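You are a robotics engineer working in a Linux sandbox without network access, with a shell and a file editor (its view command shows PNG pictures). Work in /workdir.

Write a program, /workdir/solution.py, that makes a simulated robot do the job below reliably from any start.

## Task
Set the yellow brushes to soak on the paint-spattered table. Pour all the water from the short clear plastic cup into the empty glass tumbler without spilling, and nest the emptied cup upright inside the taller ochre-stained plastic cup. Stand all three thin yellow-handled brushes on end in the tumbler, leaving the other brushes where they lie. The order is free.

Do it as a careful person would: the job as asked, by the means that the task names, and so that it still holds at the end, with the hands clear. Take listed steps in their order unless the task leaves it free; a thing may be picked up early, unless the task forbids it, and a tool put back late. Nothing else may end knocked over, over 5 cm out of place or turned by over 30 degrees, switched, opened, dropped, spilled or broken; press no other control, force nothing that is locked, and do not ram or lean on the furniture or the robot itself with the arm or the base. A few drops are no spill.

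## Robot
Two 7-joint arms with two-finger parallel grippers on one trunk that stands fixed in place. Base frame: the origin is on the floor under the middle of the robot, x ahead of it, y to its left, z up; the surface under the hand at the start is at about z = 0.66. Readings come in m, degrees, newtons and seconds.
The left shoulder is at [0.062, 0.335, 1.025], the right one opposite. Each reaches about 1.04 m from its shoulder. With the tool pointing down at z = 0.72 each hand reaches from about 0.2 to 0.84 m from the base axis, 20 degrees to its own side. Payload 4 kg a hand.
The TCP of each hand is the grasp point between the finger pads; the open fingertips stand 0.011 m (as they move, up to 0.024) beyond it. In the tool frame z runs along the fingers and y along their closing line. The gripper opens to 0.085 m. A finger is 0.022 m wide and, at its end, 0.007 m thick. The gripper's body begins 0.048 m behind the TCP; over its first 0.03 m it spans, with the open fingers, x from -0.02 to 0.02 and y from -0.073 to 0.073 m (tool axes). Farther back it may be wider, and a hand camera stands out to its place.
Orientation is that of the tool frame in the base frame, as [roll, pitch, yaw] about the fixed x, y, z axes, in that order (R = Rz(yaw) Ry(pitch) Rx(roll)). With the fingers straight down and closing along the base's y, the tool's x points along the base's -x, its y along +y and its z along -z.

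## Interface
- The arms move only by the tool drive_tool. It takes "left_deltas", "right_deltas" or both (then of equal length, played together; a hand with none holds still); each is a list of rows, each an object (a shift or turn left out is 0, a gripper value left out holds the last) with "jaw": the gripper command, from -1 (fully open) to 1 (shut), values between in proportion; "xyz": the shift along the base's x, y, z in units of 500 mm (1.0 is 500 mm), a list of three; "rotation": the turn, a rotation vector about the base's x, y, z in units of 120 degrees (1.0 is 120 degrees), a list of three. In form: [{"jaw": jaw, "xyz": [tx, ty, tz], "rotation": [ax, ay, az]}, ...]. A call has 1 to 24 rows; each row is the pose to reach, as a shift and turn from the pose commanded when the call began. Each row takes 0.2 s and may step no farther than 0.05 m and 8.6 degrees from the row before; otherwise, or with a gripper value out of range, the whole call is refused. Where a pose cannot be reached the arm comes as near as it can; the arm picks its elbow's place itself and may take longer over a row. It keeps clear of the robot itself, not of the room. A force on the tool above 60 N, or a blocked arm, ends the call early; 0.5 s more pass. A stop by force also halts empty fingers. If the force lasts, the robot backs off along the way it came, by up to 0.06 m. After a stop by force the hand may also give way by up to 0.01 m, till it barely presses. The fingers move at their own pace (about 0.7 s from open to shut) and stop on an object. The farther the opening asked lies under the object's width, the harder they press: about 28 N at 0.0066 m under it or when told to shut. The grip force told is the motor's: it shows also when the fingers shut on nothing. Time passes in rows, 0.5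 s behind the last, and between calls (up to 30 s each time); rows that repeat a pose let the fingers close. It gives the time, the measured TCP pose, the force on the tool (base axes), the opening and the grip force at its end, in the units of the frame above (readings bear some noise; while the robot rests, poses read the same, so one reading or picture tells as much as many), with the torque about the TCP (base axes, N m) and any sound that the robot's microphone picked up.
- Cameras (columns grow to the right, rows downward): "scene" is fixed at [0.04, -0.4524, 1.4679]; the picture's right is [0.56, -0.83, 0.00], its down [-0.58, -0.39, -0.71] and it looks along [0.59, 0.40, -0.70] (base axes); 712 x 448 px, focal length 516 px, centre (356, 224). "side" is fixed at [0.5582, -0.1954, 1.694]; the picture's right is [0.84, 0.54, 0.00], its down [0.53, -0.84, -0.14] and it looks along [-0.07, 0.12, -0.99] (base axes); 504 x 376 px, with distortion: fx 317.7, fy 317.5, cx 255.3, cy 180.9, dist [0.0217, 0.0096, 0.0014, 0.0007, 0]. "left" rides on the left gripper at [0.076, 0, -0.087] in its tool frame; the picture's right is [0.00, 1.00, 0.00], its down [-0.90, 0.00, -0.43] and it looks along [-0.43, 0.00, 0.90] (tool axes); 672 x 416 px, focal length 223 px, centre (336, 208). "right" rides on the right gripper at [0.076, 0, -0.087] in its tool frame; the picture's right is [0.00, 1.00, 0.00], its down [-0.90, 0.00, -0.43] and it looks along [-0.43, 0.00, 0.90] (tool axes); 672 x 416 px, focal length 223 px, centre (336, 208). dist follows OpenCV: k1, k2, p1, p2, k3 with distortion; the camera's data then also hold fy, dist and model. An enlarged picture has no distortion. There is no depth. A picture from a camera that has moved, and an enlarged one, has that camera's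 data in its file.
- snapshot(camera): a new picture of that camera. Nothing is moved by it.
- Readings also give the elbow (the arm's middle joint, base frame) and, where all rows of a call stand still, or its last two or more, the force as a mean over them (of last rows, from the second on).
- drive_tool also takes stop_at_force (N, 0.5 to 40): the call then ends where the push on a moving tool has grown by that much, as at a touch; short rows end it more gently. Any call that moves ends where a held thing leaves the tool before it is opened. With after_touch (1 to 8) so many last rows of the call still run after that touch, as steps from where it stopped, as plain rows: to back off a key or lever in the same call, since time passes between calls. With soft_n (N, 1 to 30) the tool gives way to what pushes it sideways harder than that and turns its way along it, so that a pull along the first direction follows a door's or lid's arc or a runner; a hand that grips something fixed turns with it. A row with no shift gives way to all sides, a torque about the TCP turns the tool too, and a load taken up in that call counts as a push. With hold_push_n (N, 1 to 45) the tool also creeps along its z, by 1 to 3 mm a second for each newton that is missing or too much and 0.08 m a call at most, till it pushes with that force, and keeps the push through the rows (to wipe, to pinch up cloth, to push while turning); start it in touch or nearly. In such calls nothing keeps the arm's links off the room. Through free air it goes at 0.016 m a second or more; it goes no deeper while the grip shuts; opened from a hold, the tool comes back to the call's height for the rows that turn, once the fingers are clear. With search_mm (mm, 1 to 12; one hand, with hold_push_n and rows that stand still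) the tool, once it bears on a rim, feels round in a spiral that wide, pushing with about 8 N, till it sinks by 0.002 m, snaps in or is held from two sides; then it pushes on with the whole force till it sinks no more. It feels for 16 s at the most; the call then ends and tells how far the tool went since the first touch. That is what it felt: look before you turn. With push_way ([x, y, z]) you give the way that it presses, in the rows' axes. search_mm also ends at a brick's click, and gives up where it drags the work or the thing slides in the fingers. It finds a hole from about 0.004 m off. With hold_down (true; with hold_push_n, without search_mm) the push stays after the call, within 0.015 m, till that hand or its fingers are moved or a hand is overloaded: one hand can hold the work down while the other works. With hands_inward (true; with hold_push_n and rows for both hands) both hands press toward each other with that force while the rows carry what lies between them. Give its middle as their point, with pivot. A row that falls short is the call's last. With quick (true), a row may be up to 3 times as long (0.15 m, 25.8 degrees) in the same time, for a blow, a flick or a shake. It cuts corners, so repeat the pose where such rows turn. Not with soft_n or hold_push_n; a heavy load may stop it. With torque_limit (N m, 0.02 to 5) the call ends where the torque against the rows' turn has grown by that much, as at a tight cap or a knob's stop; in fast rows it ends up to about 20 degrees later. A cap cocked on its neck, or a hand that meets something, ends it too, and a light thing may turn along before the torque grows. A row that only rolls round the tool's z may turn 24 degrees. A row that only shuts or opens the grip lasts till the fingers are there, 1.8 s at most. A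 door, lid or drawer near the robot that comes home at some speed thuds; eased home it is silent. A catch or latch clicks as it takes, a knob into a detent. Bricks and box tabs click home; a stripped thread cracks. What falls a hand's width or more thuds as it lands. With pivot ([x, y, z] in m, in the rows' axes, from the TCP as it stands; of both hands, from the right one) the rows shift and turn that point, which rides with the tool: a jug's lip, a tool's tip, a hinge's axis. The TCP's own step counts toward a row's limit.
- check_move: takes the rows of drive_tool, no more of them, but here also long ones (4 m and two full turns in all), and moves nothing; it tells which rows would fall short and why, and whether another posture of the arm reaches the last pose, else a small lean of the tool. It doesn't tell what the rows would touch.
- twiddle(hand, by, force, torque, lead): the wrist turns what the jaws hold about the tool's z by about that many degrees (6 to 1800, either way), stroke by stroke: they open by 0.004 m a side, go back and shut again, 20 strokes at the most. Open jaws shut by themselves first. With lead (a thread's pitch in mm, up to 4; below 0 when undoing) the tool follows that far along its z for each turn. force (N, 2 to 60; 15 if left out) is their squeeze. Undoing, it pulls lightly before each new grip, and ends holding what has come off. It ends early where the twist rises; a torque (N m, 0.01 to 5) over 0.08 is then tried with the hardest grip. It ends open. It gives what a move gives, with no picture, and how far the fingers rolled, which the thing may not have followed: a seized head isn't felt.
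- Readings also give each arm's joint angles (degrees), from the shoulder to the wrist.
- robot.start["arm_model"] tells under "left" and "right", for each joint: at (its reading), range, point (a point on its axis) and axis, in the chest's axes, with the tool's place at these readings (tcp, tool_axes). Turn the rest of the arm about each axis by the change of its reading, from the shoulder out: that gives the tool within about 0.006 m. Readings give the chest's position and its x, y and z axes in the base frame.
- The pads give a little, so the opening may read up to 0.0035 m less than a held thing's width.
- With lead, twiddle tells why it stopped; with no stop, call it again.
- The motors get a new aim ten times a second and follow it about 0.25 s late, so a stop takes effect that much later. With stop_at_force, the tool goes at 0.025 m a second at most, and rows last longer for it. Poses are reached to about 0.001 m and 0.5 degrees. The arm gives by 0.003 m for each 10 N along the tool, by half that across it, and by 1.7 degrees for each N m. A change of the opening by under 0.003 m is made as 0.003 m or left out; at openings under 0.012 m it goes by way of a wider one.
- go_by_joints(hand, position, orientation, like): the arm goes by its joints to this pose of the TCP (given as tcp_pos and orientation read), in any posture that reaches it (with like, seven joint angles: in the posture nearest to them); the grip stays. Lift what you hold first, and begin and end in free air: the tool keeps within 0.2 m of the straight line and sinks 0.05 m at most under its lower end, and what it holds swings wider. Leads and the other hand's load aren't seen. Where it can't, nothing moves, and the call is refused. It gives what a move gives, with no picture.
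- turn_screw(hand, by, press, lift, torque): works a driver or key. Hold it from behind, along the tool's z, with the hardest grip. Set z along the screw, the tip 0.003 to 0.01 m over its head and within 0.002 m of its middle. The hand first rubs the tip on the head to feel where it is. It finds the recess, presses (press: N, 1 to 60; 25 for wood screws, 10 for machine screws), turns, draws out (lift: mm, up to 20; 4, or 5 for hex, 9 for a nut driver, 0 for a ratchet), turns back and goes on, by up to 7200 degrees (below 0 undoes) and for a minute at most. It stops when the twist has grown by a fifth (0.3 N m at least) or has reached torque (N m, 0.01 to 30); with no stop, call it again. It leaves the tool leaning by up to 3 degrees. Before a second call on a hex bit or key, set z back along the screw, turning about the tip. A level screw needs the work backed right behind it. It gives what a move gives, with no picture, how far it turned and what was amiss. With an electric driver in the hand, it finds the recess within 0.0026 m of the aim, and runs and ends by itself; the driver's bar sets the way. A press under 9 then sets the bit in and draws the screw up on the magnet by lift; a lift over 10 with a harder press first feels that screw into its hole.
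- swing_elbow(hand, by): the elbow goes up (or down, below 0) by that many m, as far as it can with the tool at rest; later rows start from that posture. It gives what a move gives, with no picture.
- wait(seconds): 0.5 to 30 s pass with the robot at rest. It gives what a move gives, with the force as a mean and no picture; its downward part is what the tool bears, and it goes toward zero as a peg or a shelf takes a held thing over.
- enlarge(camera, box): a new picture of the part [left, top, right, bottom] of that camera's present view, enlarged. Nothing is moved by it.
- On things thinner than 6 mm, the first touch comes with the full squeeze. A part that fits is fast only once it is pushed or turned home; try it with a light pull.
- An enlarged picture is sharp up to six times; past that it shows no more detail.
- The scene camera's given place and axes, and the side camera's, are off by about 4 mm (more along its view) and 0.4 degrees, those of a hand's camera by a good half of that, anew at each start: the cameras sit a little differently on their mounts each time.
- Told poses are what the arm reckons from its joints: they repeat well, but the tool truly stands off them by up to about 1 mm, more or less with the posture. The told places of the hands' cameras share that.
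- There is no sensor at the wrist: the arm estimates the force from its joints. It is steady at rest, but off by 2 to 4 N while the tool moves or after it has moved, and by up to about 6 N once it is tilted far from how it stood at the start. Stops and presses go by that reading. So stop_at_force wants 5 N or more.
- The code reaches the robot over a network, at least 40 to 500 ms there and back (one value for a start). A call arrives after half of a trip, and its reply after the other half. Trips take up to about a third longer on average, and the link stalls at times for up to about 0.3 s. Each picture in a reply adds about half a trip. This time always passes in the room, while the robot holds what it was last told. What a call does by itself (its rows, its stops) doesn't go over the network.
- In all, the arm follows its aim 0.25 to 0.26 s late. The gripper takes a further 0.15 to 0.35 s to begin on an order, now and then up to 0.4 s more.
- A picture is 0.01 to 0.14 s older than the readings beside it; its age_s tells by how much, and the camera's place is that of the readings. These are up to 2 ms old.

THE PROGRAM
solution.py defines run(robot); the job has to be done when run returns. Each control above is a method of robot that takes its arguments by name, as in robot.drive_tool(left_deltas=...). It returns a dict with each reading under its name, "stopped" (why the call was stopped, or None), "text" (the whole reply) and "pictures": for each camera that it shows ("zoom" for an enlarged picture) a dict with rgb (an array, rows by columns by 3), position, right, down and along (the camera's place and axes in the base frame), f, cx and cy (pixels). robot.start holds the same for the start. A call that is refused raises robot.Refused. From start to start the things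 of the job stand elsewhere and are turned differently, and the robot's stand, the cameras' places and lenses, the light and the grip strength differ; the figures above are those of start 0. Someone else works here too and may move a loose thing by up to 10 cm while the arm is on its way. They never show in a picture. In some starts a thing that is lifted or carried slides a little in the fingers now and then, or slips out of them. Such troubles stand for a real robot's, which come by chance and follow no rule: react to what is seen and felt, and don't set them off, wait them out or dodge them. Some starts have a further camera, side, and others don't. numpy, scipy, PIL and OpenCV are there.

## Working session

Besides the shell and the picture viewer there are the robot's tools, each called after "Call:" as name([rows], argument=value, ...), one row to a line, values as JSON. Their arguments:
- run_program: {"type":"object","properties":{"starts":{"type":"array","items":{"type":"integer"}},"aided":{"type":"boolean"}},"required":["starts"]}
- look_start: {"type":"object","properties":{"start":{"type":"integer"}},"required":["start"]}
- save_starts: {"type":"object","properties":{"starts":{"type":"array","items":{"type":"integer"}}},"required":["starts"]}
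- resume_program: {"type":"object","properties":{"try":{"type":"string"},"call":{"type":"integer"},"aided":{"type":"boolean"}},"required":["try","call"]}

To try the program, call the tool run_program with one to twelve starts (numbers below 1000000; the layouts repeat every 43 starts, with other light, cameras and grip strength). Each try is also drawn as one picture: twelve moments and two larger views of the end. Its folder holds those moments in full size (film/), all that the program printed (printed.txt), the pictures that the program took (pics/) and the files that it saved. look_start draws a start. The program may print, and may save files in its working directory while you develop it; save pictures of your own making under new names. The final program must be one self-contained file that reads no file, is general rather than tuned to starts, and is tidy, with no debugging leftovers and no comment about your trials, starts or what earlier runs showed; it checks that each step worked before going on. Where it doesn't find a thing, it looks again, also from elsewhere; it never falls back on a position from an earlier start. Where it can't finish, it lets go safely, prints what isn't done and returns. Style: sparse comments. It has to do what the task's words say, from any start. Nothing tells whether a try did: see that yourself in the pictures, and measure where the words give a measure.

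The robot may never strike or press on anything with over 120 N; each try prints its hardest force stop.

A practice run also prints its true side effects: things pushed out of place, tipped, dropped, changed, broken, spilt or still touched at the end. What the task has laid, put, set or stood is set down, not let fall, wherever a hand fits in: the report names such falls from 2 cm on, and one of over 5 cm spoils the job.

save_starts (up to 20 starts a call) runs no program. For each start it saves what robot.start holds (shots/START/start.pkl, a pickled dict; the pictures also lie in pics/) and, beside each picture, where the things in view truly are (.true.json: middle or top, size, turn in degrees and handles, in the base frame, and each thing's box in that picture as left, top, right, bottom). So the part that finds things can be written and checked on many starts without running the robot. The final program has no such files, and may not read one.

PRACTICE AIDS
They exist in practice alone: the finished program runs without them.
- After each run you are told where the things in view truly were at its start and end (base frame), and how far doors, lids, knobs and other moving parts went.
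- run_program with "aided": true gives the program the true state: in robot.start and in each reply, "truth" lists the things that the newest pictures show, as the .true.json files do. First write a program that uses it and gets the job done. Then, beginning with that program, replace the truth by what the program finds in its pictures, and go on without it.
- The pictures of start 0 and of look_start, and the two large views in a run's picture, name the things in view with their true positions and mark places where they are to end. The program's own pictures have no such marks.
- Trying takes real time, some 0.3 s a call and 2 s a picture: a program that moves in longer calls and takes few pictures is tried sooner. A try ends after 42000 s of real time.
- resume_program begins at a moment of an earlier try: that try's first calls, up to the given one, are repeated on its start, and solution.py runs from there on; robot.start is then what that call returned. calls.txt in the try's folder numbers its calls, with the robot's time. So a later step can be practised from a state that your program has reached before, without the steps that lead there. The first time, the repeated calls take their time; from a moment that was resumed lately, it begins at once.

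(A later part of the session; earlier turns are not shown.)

```bash
cd /workdir && cat src/a_core.py src/b_hand.py src/c_plan.py
```

```text
"""Pours the cup into the tumbler, nests the cup, and stands the yellow brushes in the water, bristles down.

All places come from the two hand cameras. Lengths are in metres, angles in radians, and poses are 4 x 4 matrices.
"""
import itertools

import cv2
import numpy as np
from scipy import ndimage, optimize
from scipy.spatial.transform import Rotation

UP = np.array([0.0, 0.0, 1.0])
TABLE_Z = 0.66

# Vessels: foot radius, rim radius, height.
CUP = (0.025, 0.037, 0.078)
GLASS = (0.031, 0.035, 0.100)
OCHRE = (0.029, 0.042, 0.113)
GLASS_FLOOR = 0.009
OCHRE_RIM_Z = 0.852
TAPER = np.arctan((CUP[1] - CUP[0] - 0.003) / CUP[2])
TILTS = np.radians(np.linspace(0, 112, 9))

BRUSHES = 3
BRUSH_RADIUS = 0.003
HEAD = 0.045  # bristles and ferrule

OPEN, CUP_OPENING, BRUSH_OPENING = 0.085, 0.024, 0.02
PINCH_RADIUS, PINCH_DEPTH = 0.0305, 0.031


class Failed(Exception):
    """A step didn't work."""


# ---------------------------------------------------------------- poses

def unit(v):
    return v / (np.linalg.norm(v, axis=-1, keepdims=True) + 1e-12)


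def heading(angle):
    return np.array([np.cos(angle), np.sin(angle), 0.0])


def turn(axis, angle):
    """Rotation matrices about a unit axis, for one angle or an array of them."""
    k = np.cross(np.eye(3), axis)
    angle = np.asarray(angle, float)[..., None, None]
    return np.eye(3) + np.sin(angle) * k + (1 - np.cos(angle)) * (k @ k)


def pose(point, axes):
    point, axes = np.asarray(point, float), np.asarray(axes, float)
    out = np.zeros(np.broadcast_shapes(point.shape[:-1], axes.shape[:-2]) + (4, 4))
    out[..., :3, :3], out[..., :3, 3], out[..., 3, 3] = axes, point, 1
    return out


def aim(azimuth, pitch):
    """Tool axes that point along the azimuth, pitched down, with the camera uppermost."""
    return turn(UP, azimuth) @ turn([0, 1, 0], pitch) @ np.array([[0, 0, 1], [0, -1, 0], [1, 0, 0]])


def shifted(frame, by):
    out = frame.copy()
    out[..., :3, 3] += by
    return out


def carry(frame, points):
    """Points (n, 3) given in one or many frames, in those frames' parent."""
    return points @ np.swapaxes(frame[..., :3, :3], -1, -2) + frame[..., None, :3, 3]


def rotvec(matrix):
    return Rotation.from_matrix(matrix.reshape(-1, 3, 3)).as_rotvec().reshape(matrix.shape[:-1])


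def gap(a, b):
    """Shift and rotation vector that lead from pose a to pose b."""
    return b[..., :3, 3] - a[..., :3, 3], rotvec(b[..., :3, :3] @ np.swapaxes(a[..., :3, :3], -1, -2))


def line(a, b, steps):
    """Poses on the straight way from a (left out) to b."""
    shift, spin = gap(a, b)
    t = np.arange(1, steps + 1)[:, None] / steps
    return pose(a[:3, 3] + t * shift, Rotation.from_rotvec(t * spin).as_matrix() @ a[:3, :3])


# ---------------------------------------------------------------- shapes

def tip_depth(opening):
    """How far the fingertips stand beyond the TCP."""
    return 0.93 * np.sqrt(0.0572 ** 2 - (opening / 2 - 0.005) ** 2) - 0.029


def hand_balls(opening):
    """Balls (x, y, z, radius) that cover the hand and wrist, in the tool frame."""
    h, tip = opening / 2, tip_depth(opening)
    low, high = np.array([0, h + 0.018, tip - 0.052, 0.019]), np.array([0, 0.052 + 0.05 * h, -0.07 - 0.4 * h, 0.02])
    side = [(s * x, h + y, tip - z, r) for s in (-1, 1) for x, y, z, r in
            ((0.0075, 0.0035, 0.0035, 0.005), (0.007, 0.005, 0.015, 0.006), (0.005, 0.007, 0.029, 0.008))]
    side += [low, (low + high) / 2, high, (0, 0.018, -0.078, 0.028), (-0.042, 0.008, -0.1, 0.021),
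             (-0.042, 0.008, -0.116, 0.021), (0.06, 0.025, -0.162, 0.034)]
    middle = [(0.079, 0, -0.103, 0.026), (0, 0, -0.108, 0.044), (0, 0, -0.14, 0.052), (0, 0, -0.18, 0.058),
              (0, 0, -0.22, 0.06), (0, 0, -0.26, 0.064), (0, 0, -0.31, 0.082)]
    return np.vstack([side, np.array(side) * [1, -1, 1, 1], middle])


def vessel_balls(size):
    """Small balls over a vessel's wall; its frame lies at the middle of its foot."""
    foot, rim, height = size
    return np.array([(*((foot + t * (rim - foot) - 0.002) * heading(a)[:2]), 0.002 + t * (height - 0.004), 0.002)
                     for t in (0, 0.33, 0.67, 1) for a in np.arange(12) * np.pi / 6])


def rod_balls(a, b, radius, count):
    return np.c_[np.linspace(a, b, count), np.full(count, radius)]


def moved(frame, balls):
    return np.c_[carry(frame, balls[:, :3]), balls[:, 3]]


def box(frame, *bounds):
    bounds = np.reshape(bounds, (3, 2))
    middle, half = bounds.mean(1), np.diff(bounds)[:, 0] / 2

    def distance(p):
        d = np.abs((p - frame[:3, 3]) @ frame[:3, :3] - middle) - half
        return np.linalg.norm(np.maximum(d, 0), axis=-1) + np.minimum(d.max(-1), 0)
    return distance


def rod(a, b, radius):
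    def distance(p):
        t = np.clip((p - a) @ (b - a) / ((b - a) @ (b - a)), 0, 1)
        return np.linalg.norm(p - a - t[..., None] * (b - a), axis=-1) - radius
    return distance


def vessel(foot_point, size):
    foot, rim, height = size

    def distance(p):
        p = p - foot_point
        out = np.hypot(p[..., 0], p[..., 1]) - foot - (rim - foot) * np.clip(p[..., 2] / height, 0, 1)
        above = p[..., 2] - height
        return np.hypot(np.maximum(out, 0), np.maximum(above, 0)) + np.minimum(np.maximum(out, above), 0)
    return distance


def furniture(table):
    """Keep-out zones round the table. Its frame lies at the free corner: x runs along the
    front edge toward the easel, and y points away from the wall."""
    def at(*p):
        return carry(table, np.array([p]))[0]
    return [
        box(table, 0, 0.6, -0.48, 0, 0, TABLE_Z - 0.008),
        box(table, -0.005, 0.51, -0.48, -0.342, 0, 0.695),  # trays
        box(table, 0, 0.51, -0.48, -0.352, 0, 0.746),  # paint pots
        box(table, 0.286, 0.446, -0.44, -0.315, 0.739, 0.845),  # basket
        box(table, 0.256, 0.49, -0.455, -0.292, 0.842, 0.848),  # card
        rod(at(0.217, -0.34, 0.849), at(0.44, -0.39, 0.849), 0.005),  # brush on the card
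        box(table, 0.365, 0.49, -0.145, 0.02, 0, 0.708),  # rag
        vessel(at(0.479, -0.145, TABLE_Z), (0.058, 0.058, 0.075)),  # mug
        box(table, -2, 2, -1, -0.479, 0, 3),  # wall
        box(table, -0.32, 0.19, -1, -0.44, 0.965, 3),  # panels
        box(table, 0.19, 1, -1, -0.433, 0.96, 3),
        box(table, 0.25, 1, -1, -0.433, 0.875, 3),
        rod(at(-0.045, -0.235, 0.5), at(-0.094, -0.404, 1.19), 0.025),  # maulstick
        box(table, 0.53, 1, -1, 2, 0, 0.77),  # easel
        box(table, 0.55, 1, -0.125, 2, 0, 1.0),
        box(table, 0.59, 1, -0.125, 2, 0, 1.8),
        box(table, -2, -0.46, -1, 0.7, 0, 0.9),  # workbench
        box(table, -2, -0.55, -1, 0.1, 0, 1.6),
    ]


def clearance(centres, radii, obstacles):
    """Least distance between balls and obstacles, over the last axis of the balls."""
    return np.min([(distance(centres) - radii).min(-1) for distance in obstacles], axis=0)


def swept(poses, balls, obstacles):
    return clearance(carry(poses, balls[:, :3]), balls[:, 3], obstacles)


class Arm:
    """Kinematics for batches of postures."""

    def __init__(self, start, hand):
        model = start["arm_model"][hand]
        chest, origin = np.array(start["chest axes"]).T, np.array(start["chest position"])
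        self.zero = np.radians(model["at"])
        self.limits = np.radians(model["range"]).T
        self.points = np.array(model["point"]) @ chest.T + origin
        self.axes = unit(np.array(model["axis"]) @ chest.T)
        tool_axes = Rotation.from_matrix(chest @ np.array(model["tool_axes"]).T).as_matrix()
        self.tool = pose(chest @ model["tcp"] + origin, tool_axes)

    def forward(self, q):
        """Tool pose, joint points and joint axes."""
        frame, points, axes = pose(np.zeros(q.shape[:-1] + (3,)), np.eye(3)), [], []
        for i, (point, axis) in enumerate(zip(self.points, self.axes)):
            points.append(frame[..., :3, :3] @ point + frame[..., :3, 3])
            axes.append(frame[..., :3, :3] @ axis)
            spin = turn(axis, q[..., i] - self.zero[i])
            frame = frame @ pose(point - spin @ point, spin)
        return frame @ self.tool, np.stack(points, -2), np.stack(axes, -2)

    def solve(self, q, goal, rounds):
        """Least-squares steps toward the goal, as the arm itself takes them."""
        for _ in range(rounds):
            tool, points, axes = self.forward(q)
            jacobian = np.concatenate([np.cross(axes, tool[..., None, :3, 3] - points), axes], -1)
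            error = np.concatenate(gap(tool, goal), -1)[..., None]
            square = np.swapaxes(jacobian, -1, -2) @ jacobian + 1e-4 * np.eye(6)
            step = (jacobian @ np.linalg.solve(square, error))[..., 0]
            q = q + step / np.maximum(1, np.abs(step).max(-1, keepdims=True) / 0.5)
        return q

    def follow(self, q, paths):
        """Postures (n, steps, 7) along the paths, and whether each path is reached throughout."""
        postures = []
        for k in range(paths.shape[1]):
            q = self.solve(q, paths[:, k], 3)
            postures.append(q)
        postures = np.stack(postures, 1)
        shift, spin = gap(self.forward(postures)[0], paths)
        return postures, (np.abs(shift).max((1, 2)) < 0.001) & (np.abs(spin).max((1, 2)) < 0.01)

    def slack(self, q):
        return np.minimum(q - self.limits[0], self.limits[1] - q).min(-1)

    def links(self, q):
        """Ball centres along the upper arm and the forearm."""
        points = self.forward(q)[1]
        shoulder, elbow, wrist = (points[..., i, None, :] for i in (1, 3, 5))
        return np.concatenate([shoulder + np.linspace(0.4, 1, 5)[:, None] * (elbow - shoulder),
                               elbow + np.linspace(0.2, 0.8, 4)[:, None] * (wrist - elbow)], -2)


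# ---------------------------------------------------------------- moving

LINK_RADII = np.array([0.07, 0.07, 0.075, 0.08, 0.09, 0.075, 0.07, 0.07, 0.07])
SEED_RANGE = np.radians([[-50, 20, -60, 70, -110, -90, -170], [30, 55, 30, 120, 110, 90, 170]])
NO_BALLS = np.zeros((0, 4))


class Hand:
    """One arm: its readings, its plans and its moves."""

    def __init__(self, robot, name):
        self.robot, self.name = robot, name
        self.arm = Arm(robot.start, name)
        self.random = np.random.default_rng(1)
        self.load = NO_BALLS
        self.yard = None  # the space low over the table, where a load is best carried
        self.read(robot.start)
        self.plain = View(robot.start["pictures"][name])
        self.lens = np.linalg.inv(self.pose) @ self.plain.frame
        self.mount, self.white = np.eye(4), np.ones(3)

    def read(self, reply):
        self.q = np.radians(reply[self.name + "_joint angles"])
        axes = Rotation.from_euler("xyz", reply[self.name + "_orientation"], degrees=True).as_matrix()
        self.pose = pose(reply[self.name + "_tcp_pos"], axes)
        self.opening = reply[self.name + "_grip_width"]
        return reply["stopped"]

    def look(self, points, zoom=4):
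        """A view of these points, put together from enlarged pictures."""
        full = np.array(self.plain.grey.shape[::-1])
        tile = full // zoom
        pixels = self.plain.pixels(carry(self.plain.frame @ np.linalg.inv(self.pose @ self.lens), points))
        low, high = np.clip([pixels.min(0), pixels.max(0)], 0, full)
        counts = np.clip(np.ceil((high - low) / tile), 1, zoom).astype(int)
        corner = np.clip((low + high - counts * tile) / 2, 0, full - counts * tile).astype(int)
        rows = [[self.robot.enlarge(camera=self.name, box=(np.tile(corner + tile * (i, j), 2) + [0, 0, *tile]).tolist())
                 ["pictures"]["zoom"] for i in range(counts[0])] for j in range(counts[1])]
        rgb = np.vstack([np.hstack([picture["rgb"] for picture in row]) for row in rows])
        return View({**rows[0][0], "rgb": rgb}, self.mount, self.white)

    def body(self):
        """This arm as obstacles for the other one."""
        _, shoulder, _, elbow, _, wrist, _ = self.arm.forward(self.q)[1]
        flange, tcp = carry(self.pose, np.array([[0.02, 0, -0.15], [0, 0, -0.04]]))
        return [rod(shoulder, elbow, 0.08), rod(elbow, wrist, 0.08), rod(wrist, flange, 0.08), rod(flange, tcp, 0.1)]

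    def room(self, q, balls, obstacles):
        """Clearance of the hand and the links in these postures."""
        return np.minimum(swept(self.arm.forward(q)[0], balls, obstacles),
                          clearance(self.arm.links(q), LINK_RADII, obstacles))

    def straying(self, ways):
        """The mean distance of the load from the yard, on each way of postures."""
        if not len(self.load):
            return np.zeros(len(ways))
        middles = carry(self.arm.forward(ways)[0], self.load[None, :, :3].mean(1))[:, :, 0]
        return np.maximum(0, self.yard(middles)).mean(1)

    def rate(self, q, paths, obstacles, least_slack=0.09):
        """The cost of following each path from its posture, infinite where it can't be done."""
        postures, reached = self.arm.follow(q, paths)
        slack = self.arm.slack(postures).min(1)
        free = clearance(self.arm.links(postures), LINK_RADII, obstacles).min(1)
        travel = np.abs(np.diff(postures, axis=1)).sum(1).max(1)
        cost = 4 * np.maximum(0, 0.4 - slack) + 25 * np.maximum(0, 0.05 - free) + 0.1 * travel
        return np.where(reached & (slack > least_slack) & (free > 0), cost, np.inf)

    def postures(self, options, obstacles):
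        """The options with postures from which their paths can be followed, the cheapest first."""
        if not options:
            return []
        seeds = 4 + 500 // len(options)
        paths, costs = (np.array([option[k] for option in options]) for k in (0, 1))
        index = np.repeat(np.arange(len(options)), seeds)
        q = self.random.uniform(*SEED_RANGE, (len(index), 7))
        toward = paths[index, 0, :2, 3] - self.arm.points[0, :2]
        q[:, 0] += np.arctan2(toward[:, 1], toward[:, 0])
        q[::seeds] = self.q
        q = (self.arm.solve(q, paths[index, 0], 25) + np.pi) % (2 * np.pi) - np.pi
        points = self.arm.forward(q)[1]
        usable = (self.arm.slack(q) > 0.09) & (points[:, 3, 2] > points[:, 1, 2] + 0.1) & (q[:, 1] > 0)
        index, q = index[usable], q[usable]
        if not len(index):
            return []
        cost = self.rate(q, paths[index], obstacles) + costs[index]
        cost += np.abs(q - self.q) @ [0.2, 0.2, 0.2, 0.1, 0.2, 0.2, 0.03]
        cost += 20 * self.straying(np.linspace(self.q, q, 10, axis=1))
        return [(options[index[k]], q[k]) for k in np.argsort(cost) if np.isfinite(cost[k])]

    def route(self, goal, obstacles):
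        """Postures to pass on the way to the goal posture, or None. Breeds random ways till one is clear."""
        balls = np.vstack([hand_balls(self.opening), self.load])
        ends = self.room(np.array([self.q, goal]), balls, obstacles) - 0.002
        ways = np.linspace(self.q, goal, 4)[None]
        for spread in (0.3, 0.5, 0.3, 0.3, 0.2, 0.2, 0.1, 0.1, 0):
            q = np.moveaxis(np.linspace(ways[:, :-1], ways[:, 1:], 14), 0, 2).reshape(len(ways), -1, 7)
            tcp = self.arm.forward(q)[0][..., :3, 3]
            away = np.linalg.norm(tcp[:, :, None] - tcp[:, None, [0, -1]], axis=-1)
            need = np.minimum(0.03, (ends + 0.15 * away).min(-1))
            lack = np.maximum(0, need - self.room(q, balls, obstacles)).sum(1)
            length = sum(np.linalg.norm(np.diff(x, axis=1), axis=-1).sum(1) for x in (tcp, 0.1 * q))
            stray = self.straying(q)
            order = np.argsort(length + 30 * stray + 20 * lack + 10 * (lack > 0))
            if not lack[order[0]] and (stray[order[0]] < 0.002 or not spread):
                return ways[order[0], 1:] if len(ways) > 1 else [goal]
            ways = np.resize(ways[order[:5]], (80, 4, 7))
            ways[5:, 1:3] += spread * (self.random.normal(size=(75, 1, 7)) + self.random.normal(size=(75, 2, 7)) / 2)
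            ways[:, 1:3] = np.clip(ways[:, 1:3], *self.arm.limits + [[0.05], [-0.05]])
        return None

    def travel(self, route):
        """Goes by the joints, in hops short enough to keep to the planned line. Tells whether it got there."""
        for goal in route:
            start = self.q
            hops = int(np.ceil((np.abs(goal - start) / [0.6, 0.6, 0.6, 0.6, 0.8, 0.8, 1.5]).max()))
            for k in range(1, hops + 1):
                q = start + (goal - start) * k / hops
                tool = self.arm.forward(q)[0]
                try:
                    stop = self.read(self.robot.go_by_joints(
                        hand=self.name, position=tool[:3, 3].tolist(), like=np.degrees(q).tolist(),
                        orientation=Rotation.from_matrix(tool[:3, :3]).as_euler("xyz", degrees=True).tolist()))
                except self.robot.Refused:
                    return False
                if stop:
                    raise Failed(stop)
        return True

    def hop(self, postures):
        """Passes postures that lie close together, or at least their tool poses."""
        for q in postures:
            if not self.travel([q]):
                self.move(self.arm.forward(q)[0], step=0.015, spin=3)

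    def trace(self, path):
        """Follows poses in free air by the joints. Left to itself, the arm may twist its wrist into a limit."""
        for tool in path:
            q = self.arm.solve(self.q, tool, 3)
            halves = line(self.pose, tool, 2)
            postures, reached = self.arm.follow(np.array([(self.q + q) / 2, q]), halves[:, None])
            if not reached.all() or self.arm.slack(q) < 0.02:
                raise Failed("the arm can't go on")
            self.hop(postures[:, 0])

    def begin(self, options, obstacles):
        """Of options that begin with a tool path and a cost, gives the best, with the hand at its start."""
        tried = []
        for option, goal in self.postures(options, obstacles):
            if len(tried) < 8 and all(np.abs(goal - other).max() > 0.3 for other in tried):
                tried.append(goal)
                route = self.route(goal, obstacles)
                if route is not None and self.travel(route) and self.reaches(option[0]):
                    return option
        raise Failed("no way for the arm")

    def choose(self, options, obstacles):
        """The best of such options whose path goes on from where the hand is."""
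        if options:
            paths, costs = (np.array([option[k] for option in options]) for k in (0, 1))
            costs += self.rate(np.tile(self.q, (len(paths), 1)), paths, obstacles, 0.04)
            if np.isfinite(costs.min()):
                return options[np.argmin(costs)]
        raise Failed("no way for the arm from here")

    def gaze(self, eyes, costs, target, obstacles):
        """Takes the camera to one of these places, with the target clear of the fingers in its picture."""
        sight = self.lens @ pose(np.zeros(3), turn([1, 0, 0], 0.35))
        rolls = turn(UP, np.radians(range(0, 360, 30)))
        poses = np.concatenate([pose(eye, aim(np.arctan2(y, x), -np.arcsin(z)) @ rolls) @ np.linalg.inv(sight)
                                for eye, (x, y, z) in zip(eyes, unit(target - eyes))])
        free = swept(poses, hand_balls(self.opening), obstacles) > 0.02
        self.begin(list(zip(poses[free, None], np.repeat(costs, len(rolls))[free])), obstacles)

    def rows(self, poses, **jaw):
        rows = [{"xyz": (shift / 0.5).tolist(), "rotation": (np.degrees(spin) / 120).tolist(), **jaw}
                for shift, spin in zip(*gap(self.pose, poses))]
        return {self.name + "_deltas": rows}

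    def reaches(self, path):
        try:
            return len(path) < 2 or "fall short" not in self.robot.check_move(**self.rows(path))["text"]
        except self.robot.Refused:
            return False

    def send(self, rows, **extra):
        return self.read(self.robot.drive_tool(**rows, **extra))

    def drive(self, path, step=0.03, spin=6.0, **extra):
        """Follows the poses in eased rows of at most step metres and spin degrees. Tells why it stopped, if so."""
        path = np.concatenate([self.pose[None], np.reshape(path, (-1, 4, 4))])
        shifts, spins = gap(path[:-1], path[1:])
        lengths = np.maximum(np.linalg.norm(shifts, axis=1) / step, np.degrees(np.linalg.norm(spins, axis=1)) / spin)
        marks = np.r_[0, np.cumsum(lengths + 1e-9)]
        calls = int(np.ceil(marks[-1] / 21))
        for part in range(calls):
            count = int(np.ceil(marks[-1] / calls)) + 2
            pace = np.minimum(3, np.minimum(np.arange(1, count + 1), np.arange(count, 0, -1)))
            along = (part + np.cumsum(pace) / pace.sum()) * marks[-1] / calls
            k = np.clip(np.searchsorted(marks, along) - 1, 0, len(lengths) - 1)
            t = ((along - marks[k]) / np.diff(marks)[k])[:, None]
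            axes = Rotation.from_rotvec(t * spins[k]).as_matrix() @ path[k, :3, :3]
            poses = pose(path[k, :3, 3] + t * shifts[k], axes)
            stop = self.send(self.rows(poses), **extra)
            if stop or (np.linalg.norm(gap(self.pose, poses[-1]), axis=1) > (0.008, 0.06)).any():
                return stop or "the arm fell short"
        return None

    def move(self, path, **settings):
        stop = self.drive(path, **settings)
        if stop:
            raise Failed(stop)

    def grip(self, opening):
        self.send(self.rows(np.array([self.pose] * 3), jaw=1 - 2 * opening / OPEN))

    def shut(self):
        self.send(self.rows(self.pose[None], jaw=1))

    def holds(self):
        self.read(self.robot.wait(seconds=1))
        return self.opening > 0.0015


def trunk(start):
    """The robot's stand, mast and shoulder posts as obstacles."""
    shoulders = [Arm(start, name).points[1] for name in ("left", "right")]
    return [box(np.eye(4), -0.12, 0.16, -0.48, 0.48, 0, 0.75),
            rod(np.array([-0.045, 0, 0.7]), np.array([-0.045, 0, 1.7]), 0.05),
            *(rod(shoulder * [1, 1, 0], shoulder, 0.06) for shoulder in shoulders)]


# ---------------------------------------------------------------- the cup's motions

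def pinch(lean):
    """Tool pose, in the cup's frame, with the wall on the x side deep between the fingers.
    The tool leans along the wall, over its camera."""
    out, along, _ = np.eye(3)
    axes = turn(along, TAPER) @ turn(out, lean) @ np.stack([along, out, -UP], 1) @ turn(UP, np.pi * (lean > 0))
    back = tip_depth(0.005) - (PINCH_DEPTH - 0.011 * abs(np.sin(lean))) / np.cos(lean)
    return pose(np.array([PINCH_RADIUS, -0.01 * np.tan(lean), CUP[2]]) - back * axes[:, 2], axes)


def fingertips(held):
    """How high over the cup's foot the fingers end."""
    return carry(held, np.array([[x, 0, tip_depth(0.005)] for x in (-0.011, 0.011)]))[:, 2].min()


def pouring(glass, way, yaw, tilts):
    """Cup poses that tip it along the way while its lip stays over the tumbler's mouth."""
    axes = turn(heading(way + np.pi / 2), tilts) @ turn(UP, yaw)
    lip = CUP[1] * heading(way - yaw) + CUP[2] * UP
    rise = np.clip(0.031 / np.tan(np.minimum(tilts + TAPER, 1.5)), 0.02, CUP[2] + 0.012)
    return pose(glass - 0.01 * heading(way) + (GLASS[2] + rise)[:, None] * UP - axes @ lip, axes)


def nesting(rim, away, yaw, depth):
    """Cup poses that bring its foot into the mouth at rim aslant, and right it as it sinks."""
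    depths = np.r_[-0.09, -0.05, np.linspace(-0.022, depth, 7)]
    tilts = np.interp(depths, [-0.022, 0.012, 0.055], np.radians([30, 24, 0]))
    axes = turn(heading(away + np.pi / 2), tilts) @ turn(UP, yaw)
    feet = rim - depths[:, None] * axes[:, :, 2]
    feet[:2] = feet[2] + np.array([[0.11], [0.05]]) * heading(away) + 0.008 * UP
    return pose(feet, axes)


# ---------------------------------------------------------------- the brushes' motions

def brush_grasp(reach, slant, facing):
    """Tool pose, in the brush's frame, that far from its tip, with the camera toward the butt (1) or the tip (-1).
    That frame lies at the tip of the bristles, with x along the handle and z up while the brush lies on the table."""
    axes = turn([0, 1, 0], slant) @ np.diag([facing, -facing, -1.0])
    lowest = tip_depth(0.005) * np.cos(slant) + 0.011 * abs(np.sin(slant))
    height = lowest - BRUSH_RADIUS + 0.0005
    return pose([reach + height * np.tan(slant), 0, height], axes)


def standing(glass, way, lean, spin):
    """Brush poses that lower its tip into the tumbler and leave it leaning along the way."""
    out = np.array([-0.003, -0.003, -0.008, -0.014, -0.019])
    heights = GLASS[2] + np.array([0.045, 0.02, -0.01, -0.05, GLASS_FLOOR + 0.005 - GLASS[2]])
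    leans = np.minimum(lean, np.radians([14, 14, 14, 18, 30]))
    axes = turn(heading(way + np.pi / 2), leans) @ turn(UP, way + spin) @ turn([0, 1, 0], -np.pi / 2)
    return pose(glass + out[:, None] * heading(way) + heights[:, None] * UP, axes)


def leaning(glass, way, length):
    """The two ends of a brush at rest in the tumbler."""
    tip = glass + GLASS_FLOOR * UP - 0.025 * heading(way)
    return tip, tip + length * unit(glass + GLASS[2] * UP + 0.029 * heading(way) - tip)
```

```bash
cd /workdir && cat src/g_job.py
```

```text
# ---------------------------------------------------------------- the job

SIZES = {"cup": CUP, "tumbler": GLASS, "ochre cup": OCHRE}
RATERS = {"cup": (rim_rater, 0.36), "tumbler": (tumbler_rater, 0.7), "ochre cup": (rim_rater, 0.36)}
# Camera places, each with its target, in the table's frame.
OVERHEAD = [((0.17, -0.15, 1.11), (0.18, -0.15, TABLE_Z)), ((0.22, -0.08, 1.09), (0.2, -0.04, TABLE_Z)),
            ((0.1, -0.15, 1.09), (0.06, -0.15, TABLE_Z)), ((0.17, -0.2, 1.07), (0.2, -0.27, TABLE_Z))]
ASLANT = [(eye, (0.32, -0.18, 0.7)) for eye in ((0.08, -0.14, 0.98), (0.2, 0.03, 0.98), (0.12, -0.24, 1.0))]
TOPS = [(eye, (0.33, -0.15, 0.8)) for eye in ((0.24, -0.15, 1.15), (0.2, -0.08, 1.1), (0.18, -0.22, 1.1))]
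SHELF = [(eye, (0.21, -0.4, 0.8)) for eye in ((0.18, -0.27, 1.08), (0.13, -0.29, 1.05), (0.24, -0.25, 1.05))]


class Job:
    """One hand does the work, and the other one watches the table."""

    def __init__(self, robot):
        self.robot = robot
        self.hand, self.watcher = Hand(robot, "right"), Hand(robot, "left")
        self.table = None
        self.places = {}  # feet of the vessels that stand
        self.standing = []  # (way, length) of the brushes in the tumbler
        self.doubted = []  # tips of the brushes that seemed to have been moved
        self.repeats = 0  # how often the present step has failed again
        self.held = None  # the tool's pose in the frame of what it holds
        self.pinched = None  # that pose as the cup was taken
        self.trail = []  # tool poses on the way that the held thing came
        self.first_opening = self.sunk = 0.0
        self.poured = self.nested = self.soaking = False

    # ------------------------------------------------------------ seeing

    def at(self, *points):
        return carry(self.table, np.array(points, float))

    def block(self, xs, ys, zs):
        return self.at(*itertools.product(xs, ys, zs))

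    def across(self, degrees):
        """Angles in the base frame, from angles to the table's front edge."""
        return np.arctan2(self.table[1, 0], self.table[0, 0]) + np.radians(degrees)

    def obstacles(self, ignored=None):
        return (furniture(self.table) + trunk(self.robot.start) + self.watcher.body()
                + [vessel(place, SIZES[name]) for name, place in self.places.items() if name != ignored]
                + [rod(*leaning(self.places["tumbler"], *brush), 0.012) for brush in self.standing])

    def viewpoints(self, places):
        """Takes the hand's camera to each of the places that it can reach, in another order after each setback."""
        for eye, target in np.roll(places, -self.repeats, 0):
            try:
                self.hand.gaze(self.at(eye), [0], self.at(target)[0], self.obstacles())
            except Failed:
                continue
            yield

    def find_table(self):
        hands = self.watcher, self.hand
        views = [hand.plain for hand in hands]
        for shift in ((0, 0, 0.1), (-0.1, 0, 0), (0.2, 0, 0), None):
            table = find_table(views)
            if table is not None:
                self.table = trim_table(views, table)
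                return
            if shift is not None:
                for hand in hands:
                    hand.move(shifted(hand.pose, shift))
                views = [View(self.robot.snapshot(camera=hand.name)["pictures"][hand.name]) for hand in hands]
        raise Failed("the table wasn't found")

    def post_watcher(self):
        target = self.at((0.31, -0.17, 0.8))[0]
        shoulders = [np.linalg.norm(hand.arm.points[1] - target) for hand in (self.hand, self.watcher)]
        if shoulders[0] > shoulders[1] + 0.12:
            self.hand, self.watcher = self.watcher, self.hand
        best = -110 if self.watcher.name == "left" else -20
        angles = np.array(list(itertools.product(range(best - 20, best + 21, 10), range(45, 66, 5))))
        eyes = np.array([target - 0.6 * aim(self.across(a), np.radians(b))[:, 2] for a, b in angles])
        costs = 0.02 * np.abs(angles[:, 0] - best) + 0.08 * angles[:, 1]
        self.watcher.gaze(eyes, costs, target, furniture(self.table) + trunk(self.robot.start) + self.hand.body())
        self.robot.wait(seconds=1)

    def settle_cameras(self):
        """Looks at the spatter from several sides, to learn each camera's true mount and colour cast."""
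        hand = self.hand
        top = self.block((0, 0.38), (-0.33, 0), [TABLE_Z])
        views, cameras = [self.watcher.look(top), self.watcher.plain, hand.plain], [0, 0, 1]
        for places in (ASLANT, OVERHEAD):
            for _ in itertools.islice(self.viewpoints(places), 1):
                views.append(hand.look(top, 2))
        route = hand.route(hand.q - np.eye(7)[6] * np.copysign(2.6, hand.q[6]), self.obstacles())
        if route is not None and hand.travel(route):
            views.append(hand.look(top, 2))
        cameras += [1] * (len(views) - len(cameras))
        mounts = calibrate(views, cameras, self.table)
        if mounts is None:
            raise Failed("the table's spatter wasn't seen")
        for view, camera in zip(views, cameras):
            view.frame = view.frame @ mounts[camera]
        self.table = trim_table(views[3:], self.table)
        hand.yard = box(self.table, 0.05, 0.42, -0.3, -0.05, 0, 0.93)
        patch = grid(self.table, np.arange(0.02, 0.28, 0.002), np.arange(-0.28, -0.02, 0.002), TABLE_Z)
        for each, mount, view in zip((self.watcher, hand), mounts, (views[0], views[-1])):
            each.mount, each.white = mount, view.sample(view.rgb, patch)[view.sees(patch)].mean(0)

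    def raters(self, name, near, reach, hands):
        size = SIZES[name]
        span = np.vstack([near + circle(reach + size[1], 12) + z * UP for z in (0, size[2])])
        return [RATERS[name][0](hand.look(span, 4 if hand is self.watcher else 2), near, size) for hand in hands]

    def vacant(self, name, places):
        """Those of the places at which no other vessel stands."""
        for other, place in self.places.items():
            if other != name:
                places = places[np.linalg.norm(places - place, axis=1) > 0.06]
        return places

    def locate(self, name):
        shelved = name == "ochre cup"
        near = self.at((0.21, -0.4, OCHRE_RIM_Z - OCHRE[2]) if shelved else (0.3, -0.18, TABLE_Z))[0]
        hands = [self.hand] if shelved else [self.hand, self.watcher]
        for _ in self.viewpoints(SHELF if shelved else ASLANT):
            place, rating = best_place(self.raters(name, near, 0.13, hands), self.vacant(name, around(near, 0.15)))
            if rating > RATERS[name][1]:
                self.places[name] = place
                return place
        raise Failed(f"the {name} wasn't found")

    def has_moved(self, name, hands):
        """Looks whether the vessel is plainly somewhere else by now, and notes where."""
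        old = self.places[name]
        raters = self.raters(name, old, 0.1, hands)
        _, still = best_place(raters, around(old, 0.004))
        place, rating = best_place(raters, self.vacant(name, around(old, 0.11)))
        if rating > max(still + 0.12, RATERS[name][1]):
            self.places[name] = place
        return self.places[name] is not old

    # ------------------------------------------------------------ holding

    def advance(self, poses, step):
        self.hand.move(poses, step=step)
        self.trail.extend(poses)

    def let_go(self):
        self.hand.grip(BRUSH_OPENING)
        self.hand.load, self.held, self.trail, self.sunk = NO_BALLS, None, [], 0.0

    def retrace(self):
        """Takes the held thing back the way it came, till it touches the table."""
        hand, back = self.hand, np.array(self.trail[::-1])
        if np.abs(back[0] - hand.pose).max() > 0.1:
            hand.begin([(back, 0)], self.obstacles())
        down = shifted(back[-1], self.sunk * UP)
        heights = back[:, 2, 3] - down[2, 3]
        hand.trace(back[heights > 0.1])
        hand.move([*back[(heights > 0.005) & (heights <= 0.1)], shifted(down, 0.005 * UP)], step=0.015)
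        hand.drive(down, step=0.005, stop_at_force=6)

    def put_back(self):
        """Sets down what the hand may hold, lets go and draws away. If its way is barred, it goes straight."""
        hand = self.hand
        if not self.trail:
            return
        try:
            if hand.holds():
                self.retrace()
        except Failed:
            if hand.holds():
                origin = self.trail[0]
                hand.drive(shifted(origin, (hand.pose - origin)[2, 3] * UP), step=0.015)
                hand.drive(origin, step=0.005, stop_at_force=8)
        self.let_go()
        hand.drive(shifted(hand.pose, -0.06 * hand.pose[:3, 2]), step=0.015)

    def persist(self, step, tries):
        for failures in range(tries):
            self.repeats = max(0, failures - 1)
            try:
                return step()
            except (Failed, self.robot.Refused) as failure:
                self.put_back()
                if failures + 1 == tries:
                    raise
                print("Trying again:", failure)

    # ------------------------------------------------------------ the cup

    def cup_room(self, cups, held, obstacles):
        """Least clearance of the hand and the cup on each path of cup poses."""
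        return np.minimum(swept(cups @ held, hand_balls(0.008), obstacles),
                          swept(cups, vessel_balls(CUP), obstacles) + 0.003).min(-1)

    def pours(self, held, starts):
        """Ways to pour from these cup poses on, as (tool path, cost, number of the start, way, yaw)."""
        obstacles = self.obstacles("cup")
        angles = np.array([(way, way + side) for way in self.across(range(0, 360, 15))
                           for side in np.radians(range(75, 286, 15))])
        tips = np.array([pouring(self.places["tumbler"], *pair, TILTS) for pair in angles])
        free = self.cup_room(tips, held, obstacles)
        angles, tips, free = (values[free > 0.008] for values in (angles, tips, free))
        for number, start in enumerate(starts if len(tips) else []):
            transits = np.array([line(start, cups[0], 5) for cups in tips])
            room = np.minimum(free, self.cup_room(transits, held, obstacles))
            turns = np.linalg.norm(gap(start, tips[:, 0])[1], axis=1)
            for k in np.nonzero((room > 0.003) & (turns < 2.8))[0]:
                path = np.concatenate([transits[k], tips[k, 1:]]) @ held
                yield path, 0.2 * turns[k] - 40 * min(room[k], 0.02), number, *angles[k]

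    def lifts(self, foot):
        """Places that the cup's foot passes as it rises clear of the tumbler and the card."""
        rise = foot + 0.025 * UP
        tops = foot + self.block((0, -0.02, 0.02, -0.04), (0.03, 0.015, 0, 0.045, 0.06), [0.115]) - self.table[:3, 3]
        ways = pose(np.linspace(rise, tops, 25, axis=1), np.eye(3))
        free = swept(ways, vessel_balls(CUP), self.obstacles("cup")[1:])
        top = tops[np.argmin(np.maximum(0, 0.012 - free).max(1) + np.maximum(0, 0.012 - free).mean(1))]
        return np.vstack([np.linspace(foot, rise, 4)[1:], np.linspace(rise, top, 4)[1:]])

    def pick_cup(self):
        hand, foot = self.hand, self.locate("cup")
        obstacles = self.obstacles("cup")
        cups = pose(np.vstack([foot, self.lifts(foot)]), turn(UP, self.across(np.arange(0, 360, 7.5)))[:, None])
        options = []
        for held in map(pinch, np.radians([-32, 32])):
            down = cups[:, :1] @ np.array([shifted(held, -back * held[:3, 2]) for back in (0.08, 0.046, 0)])
            up = cups[:, 1:] @ held
            free = np.minimum(swept(down, hand_balls(CUP_OPENING), obstacles).min(1),
                              swept(up, hand_balls(0.008), obstacles).min(1))
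            usable = np.nonzero(free > 0.004)[0]
            for path, cost, number, _, _ in self.pours(held, cups[usable, -1]):
                k = usable[number]
                cost += self.repeats * hand.random.random() - 40 * min(free[k], 0.02)
                options.append((np.concatenate([down[k], up[k], path]), cost, held))
        hand.grip(CUP_OPENING)
        path, _, held = hand.begin(options, self.obstacles())
        for k in (1, 2):
            _, rating = best_place(self.raters("cup", foot, 0.01, [hand]), around(foot, 0.004))
            if rating < 0.25 or self.has_moved("tumbler", [self.watcher]) or hand.drive(path[k], step=0.015):
                hand.move(path[0])
                raise Failed("the cup or the tumbler isn't where it was")
        self.pinched = self.held = held
        self.trail = [path[2]]
        del self.places["cup"]
        hand.shut()
        self.first_opening = hand.opening
        self.check_cup()
        for part in (path[3:6], path[6:9]):
            self.advance(part, step=0.012)
            self.check_cup()

    def check_cup(self):
        """Sees how the cup sits in the fingers. It may have slid a little, but mustn't hang by its bead."""
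        hand = self.hand
        if hand.opening < 0.0015:
            raise Failed("the cup isn't in the fingers")
        rim = carry(hand.pose @ np.linalg.inv(self.pinched), circle(CUP[1] + 0.012, 12) + CUP[2] * UP)
        # The pads close up as the bead slides toward their ends.
        slide = 0.005 + 4 * max(0, self.first_opening - hand.opening)
        held, rating = fit_held_cup(hand.look(rim, 2), hand.pose, self.pinched, slide)
        if rating > 0.33 and np.abs(held - self.held)[:3].dot([0.04, 0.04, 0.04, 1]).max() > 0.005:
            self.held = held
        hand.load = moved(np.linalg.inv(self.held), vessel_balls(CUP))
        hanging = hand.opening < 0.0042
        self.sunk = PINCH_DEPTH - 0.005 if hanging else max(0, fingertips(self.held) - fingertips(self.pinched))
        if self.sunk > (0.019 if self.poured else 0.013) or rating < 0.22:
            raise Failed("the cup has slipped")

    def bring_cup_over(self):
        hand = self.hand
        while True:
            options = list(self.pours(self.held, [hand.pose @ np.linalg.inv(self.held)]))
            path, _, _, way, yaw = hand.choose(options, self.obstacles())
            for tool in path[:5]:
                hand.trace([tool])
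                self.trail.append(tool)
            self.check_cup()
            if not self.has_moved("tumbler", [self.watcher]):
                return pouring(self.places["tumbler"], way, yaw, TILTS)

    def pour(self):
        hand, cups, passed = self.hand, self.bring_cup_over(), []
        try:
            for cup in cups[1:]:
                passed.append(hand.q)
                hand.trace([cup @ self.held])
                self.check_cup()
            if (hand.pose @ np.linalg.inv(self.held))[2, 2] > np.cos(TILTS[-1] - 0.2):
                raise Failed("the cup didn't tip far enough")
            self.robot.wait(seconds=1.5)
            self.poured = True
        finally:
            hand.hop(passed[::-1])

    def nest(self):
        hand = self.hand
        self.check_cup()

        def way_in(yaw):
            mouth = self.places["ochre cup"] + OCHRE[2] * UP
            return nesting(mouth, self.across(90), yaw, fingertips(self.held) - 0.0055)

        obstacles, options = self.obstacles("ochre cup"), []
        for yaw in np.radians(range(0, 360, 5)):
            cups = way_in(yaw)
            free = min(swept(cups @ self.held, hand_balls(0.006), obstacles).min(),
                       swept(cups, vessel_balls(CUP), obstacles).min() + 0.004)
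            if free > 0:
                options.append((cups @ self.held, -200 * min(free, 0.02), yaw))
        _, _, yaw = hand.begin(options, self.obstacles())
        self.check_cup()
        if self.has_moved("ochre cup", [hand, self.watcher]):
            return self.nest()
        try:
            for part, step in ((slice(0, 3), 0.02), (slice(2, 5), 0.008), (slice(5, None), 0.008)):
                hand.move(way_in(yaw)[part] @ self.held, step=step, spin=3)
                if part.stop:
                    self.check_cup()
        except Failed:
            hand.move(way_in(yaw)[2::-1] @ self.held, step=0.015)
            raise
        self.let_go()
        clear = shifted(hand.pose, -0.04 * hand.pose[:3, 2])
        hand.move([clear, shifted(clear, 0.06 * self.table[:3, 1] - 0.02 * clear[:3, 2])], step=0.02)

    def sees_nested(self):
        """Whether the short cup's rim lies level, just inside the ochre cup's."""
        flush = self.places["ochre cup"] + (OCHRE[2] - CUP[2]) * UP
        places = np.concatenate([around(flush - below * UP, 0.024) for below in np.arange(-0.004, 0.018, 0.002)])
        for _ in self.viewpoints(SHELF):
            if best_place(self.raters("cup", places.mean(0), 0.03, [self.hand]), places)[1] > 0.4:
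                return True
        return False

    def empty_and_nest(self):
        if not (self.poured and self.sees_nested()):
            self.pick_cup()
            if not self.poured:
                self.pour()
            self.nest()
            if not self.sees_nested():
                raise Failed("the cup isn't in the ochre cup")
        self.nested = True

    def do_cup(self):
        self.persist(self.empty_and_nest, 6)

    # ------------------------------------------------------------ the brushes

    def survey(self):
        """The yellow brushes that two views show lying on the table. Notes when all stand in the tumbler."""
        top = self.block((-0.02, 0.4), (-0.33, 0.02), [TABLE_Z])
        views = []
        for _ in self.viewpoints(OVERHEAD):
            self.has_moved("tumbler", [self.watcher])
            views += [self.watcher.look(top), self.hand.look(top)]
            lying = [(frame, length) for frame, length in find_brushes(views[-1], self.table)
                     if any(trace_handle(view, frame, HEAD, length)[1] > 0.45 for view in views[:-1])
                     and not (self.standing and rises_from(self.places["tumbler"], views[-1], frame, length))]
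            self.soaking = not lying and len(self.standing) >= BRUSHES and self.sees_standing()
            if lying or self.soaking:
                return lying
        self.soaking = len(self.standing) < BRUSHES and self.sees_standing()
        return []

    def sees_standing(self):
        tumbler = self.places["tumbler"]
        span = np.vstack([tumbler + circle(0.06, 8) + z * UP for z in (0.1, 0.16)])
        return any(count_standing(self.hand.look(span), self.watcher.look(span), tumbler) >= BRUSHES
                   for _ in self.viewpoints(TOPS))

    def confirm_brush(self, frame, reach, end):
        """The brush's frame as the hand sees it from close above, or None if it seems to have been moved.
        Yellow paint can mask a handle's end, so that doesn't count against a brush found twice in one place."""
        view = self.hand.look(np.vstack([carry(frame, circle(0.02, 4) + (x, 0, 0)) for x in (reach, end)]), 2)
        way = np.sign(end - reach)
        traced, rating = trace_handle(view, frame, *sorted((reach - 0.03 * way, end - 0.005 * way)))
        ends_there = abs(handle_ends(view, traced, reach)[int(way > 0)] - end) < 0.02
        if rating > 0.55 and (ends_there or any(np.linalg.norm(frame[:3, 3] - tip) < 0.01 for tip in self.doubted)):
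            return traced
        self.doubted.append(frame[:3, 3])
        return None

    def brush_grasps(self, lying):
        """Ways to take one of the brushes, as (tool path, cost, brush, grasp, reach, end of the handle in view)."""
        obstacles, fingers = self.obstacles()[1:], hand_balls(BRUSH_OPENING)
        for brush, slant, facing in itertools.product(lying, np.radians([0, -12, 12, -24]), (1, -1)):
            frame, length = brush
            others = [rod(*brush_ends(*other), BRUSH_RADIUS) for other in lying if other is not brush]
            end = length if facing > 0 else HEAD
            for reach in np.arange(0.11, length - 0.015, 0.015):
                held = brush_grasp(reach, slant, facing)
                path = shifted(np.array([frame @ held] * 4), np.linspace(0.09 * UP, 0, 4))
                free = swept(path, fingers, obstacles).min()
                if abs(end - reach) < 0.097 and free > 0.002:
                    free = min(free, 0.012, swept(path, fingers, obstacles[:1] + others).min())
                    cost = 10 * abs(slant) + 30 * abs(reach - 0.128) - facing - 150 * length
                    cost += 10 * (free < 0) - 100 * free
                    cost += 50 / (1 + len(self.stands(held))) + 8 * self.repeats * self.hand.random.random()
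                    yield path, cost, brush, held, reach, end

    def pick_brush(self, lying):
        hand = self.hand
        if abs(hand.opening - BRUSH_OPENING) > 0.003:
            hand.grip(BRUSH_OPENING)
        path, _, (frame, length), held, reach, end = hand.begin(list(self.brush_grasps(lying)), self.obstacles())
        for height, settings in ((0.008, {"step": 0.02}), (-0.006, {"step": 0.005, "stop_at_force": 5})):
            frame = self.confirm_brush(frame, reach, end)
            if frame is None:
                hand.move(path[0])
                raise Failed("a brush isn't where it was")
            hand.drive(shifted(frame @ held, height * UP), **settings)
        self.held, self.trail = held, [hand.pose]
        hand.load = moved(np.linalg.inv(held), rod_balls([0, 0, 0], [length, 0, 0], 0.008, 12))
        hand.shut()
        self.check_brush()
        self.advance(shifted(hand.pose, 0.09 * UP)[None], step=0.02)
        self.check_brush()
        return length

    def check_brush(self):
        if not 0.0025 < self.hand.opening < 0.0075:
            raise Failed("the fingers don't hold one brush")

    def stands(self, held):
        """Ways to stand the brush in the tumbler and to draw away from it, as (tool path, cost, way)."""
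        ways = [way for way in self.across(range(-120, 121, 10))
                if all(abs(way - taken) > np.radians(28) for taken, _ in self.standing)]
        angles = np.array(list(itertools.product(ways, np.radians([14, 22]), np.radians(range(-60, 61, 20)))))
        paths = np.array([standing(self.places["tumbler"], *row) for row in angles]) @ held
        paths = np.concatenate([paths, shifted(paths[:, -1:], 0.01 * UP - 0.05 * paths[:, -1:, :3, 2])], 1)
        free = swept(paths, hand_balls(BRUSH_OPENING), self.obstacles()).min(1)
        best = self.across(-10), np.radians(14 if self.standing else 22), 0
        costs = np.abs(angles - best) @ [1, 6, 1.5] - 100 * np.minimum(free, 0.015)
        return [(paths[k], costs[k], angles[k, 0]) for k in np.nonzero(free > 0.004)[0]]

    def stand_brush(self, length):
        hand = self.hand
        path, _, way = hand.begin(self.stands(self.held), self.obstacles())
        self.check_brush()
        if self.has_moved("tumbler", [self.watcher]):
            return self.stand_brush(length)
        stop = hand.drive(path[1:5], step=0.015)
        if stop and hand.opening > 0.0025:
            hand.move(path[0], step=0.015)
            raise Failed(stop)
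        self.let_go()
        hand.move(shifted(hand.pose, path[5, :3, 3] - path[4, :3, 3]), step=0.015)
        self.standing.append((way, length))

    def next_brush(self):
        lying = self.survey()
        if lying:
            self.stand_brush(self.pick_brush(lying))
        return bool(lying)

    def do_brushes(self):
        for _ in range(2 * BRUSHES):
            if not self.persist(self.next_brush, 6):
                break

    def prepare(self):
        self.find_table()
        self.post_watcher()
        self.settle_cameras()
        for name in ("ochre cup", "cup", "tumbler"):
            self.locate(name)


def run(robot):
    job = Job(robot)
    for step in (job.prepare, job.do_cup, job.do_brushes):
        try:
            step()
        except (Failed, robot.Refused) as failure:
            print("Stopped:", failure)
            if step == job.prepare:
                break
    parts = {"pouring the water": job.poured, "nesting the cup": job.nested, "standing the brushes": job.soaking}
    for part, done in parts.items():
        print("Done:" if done else "Not done:", part)
```

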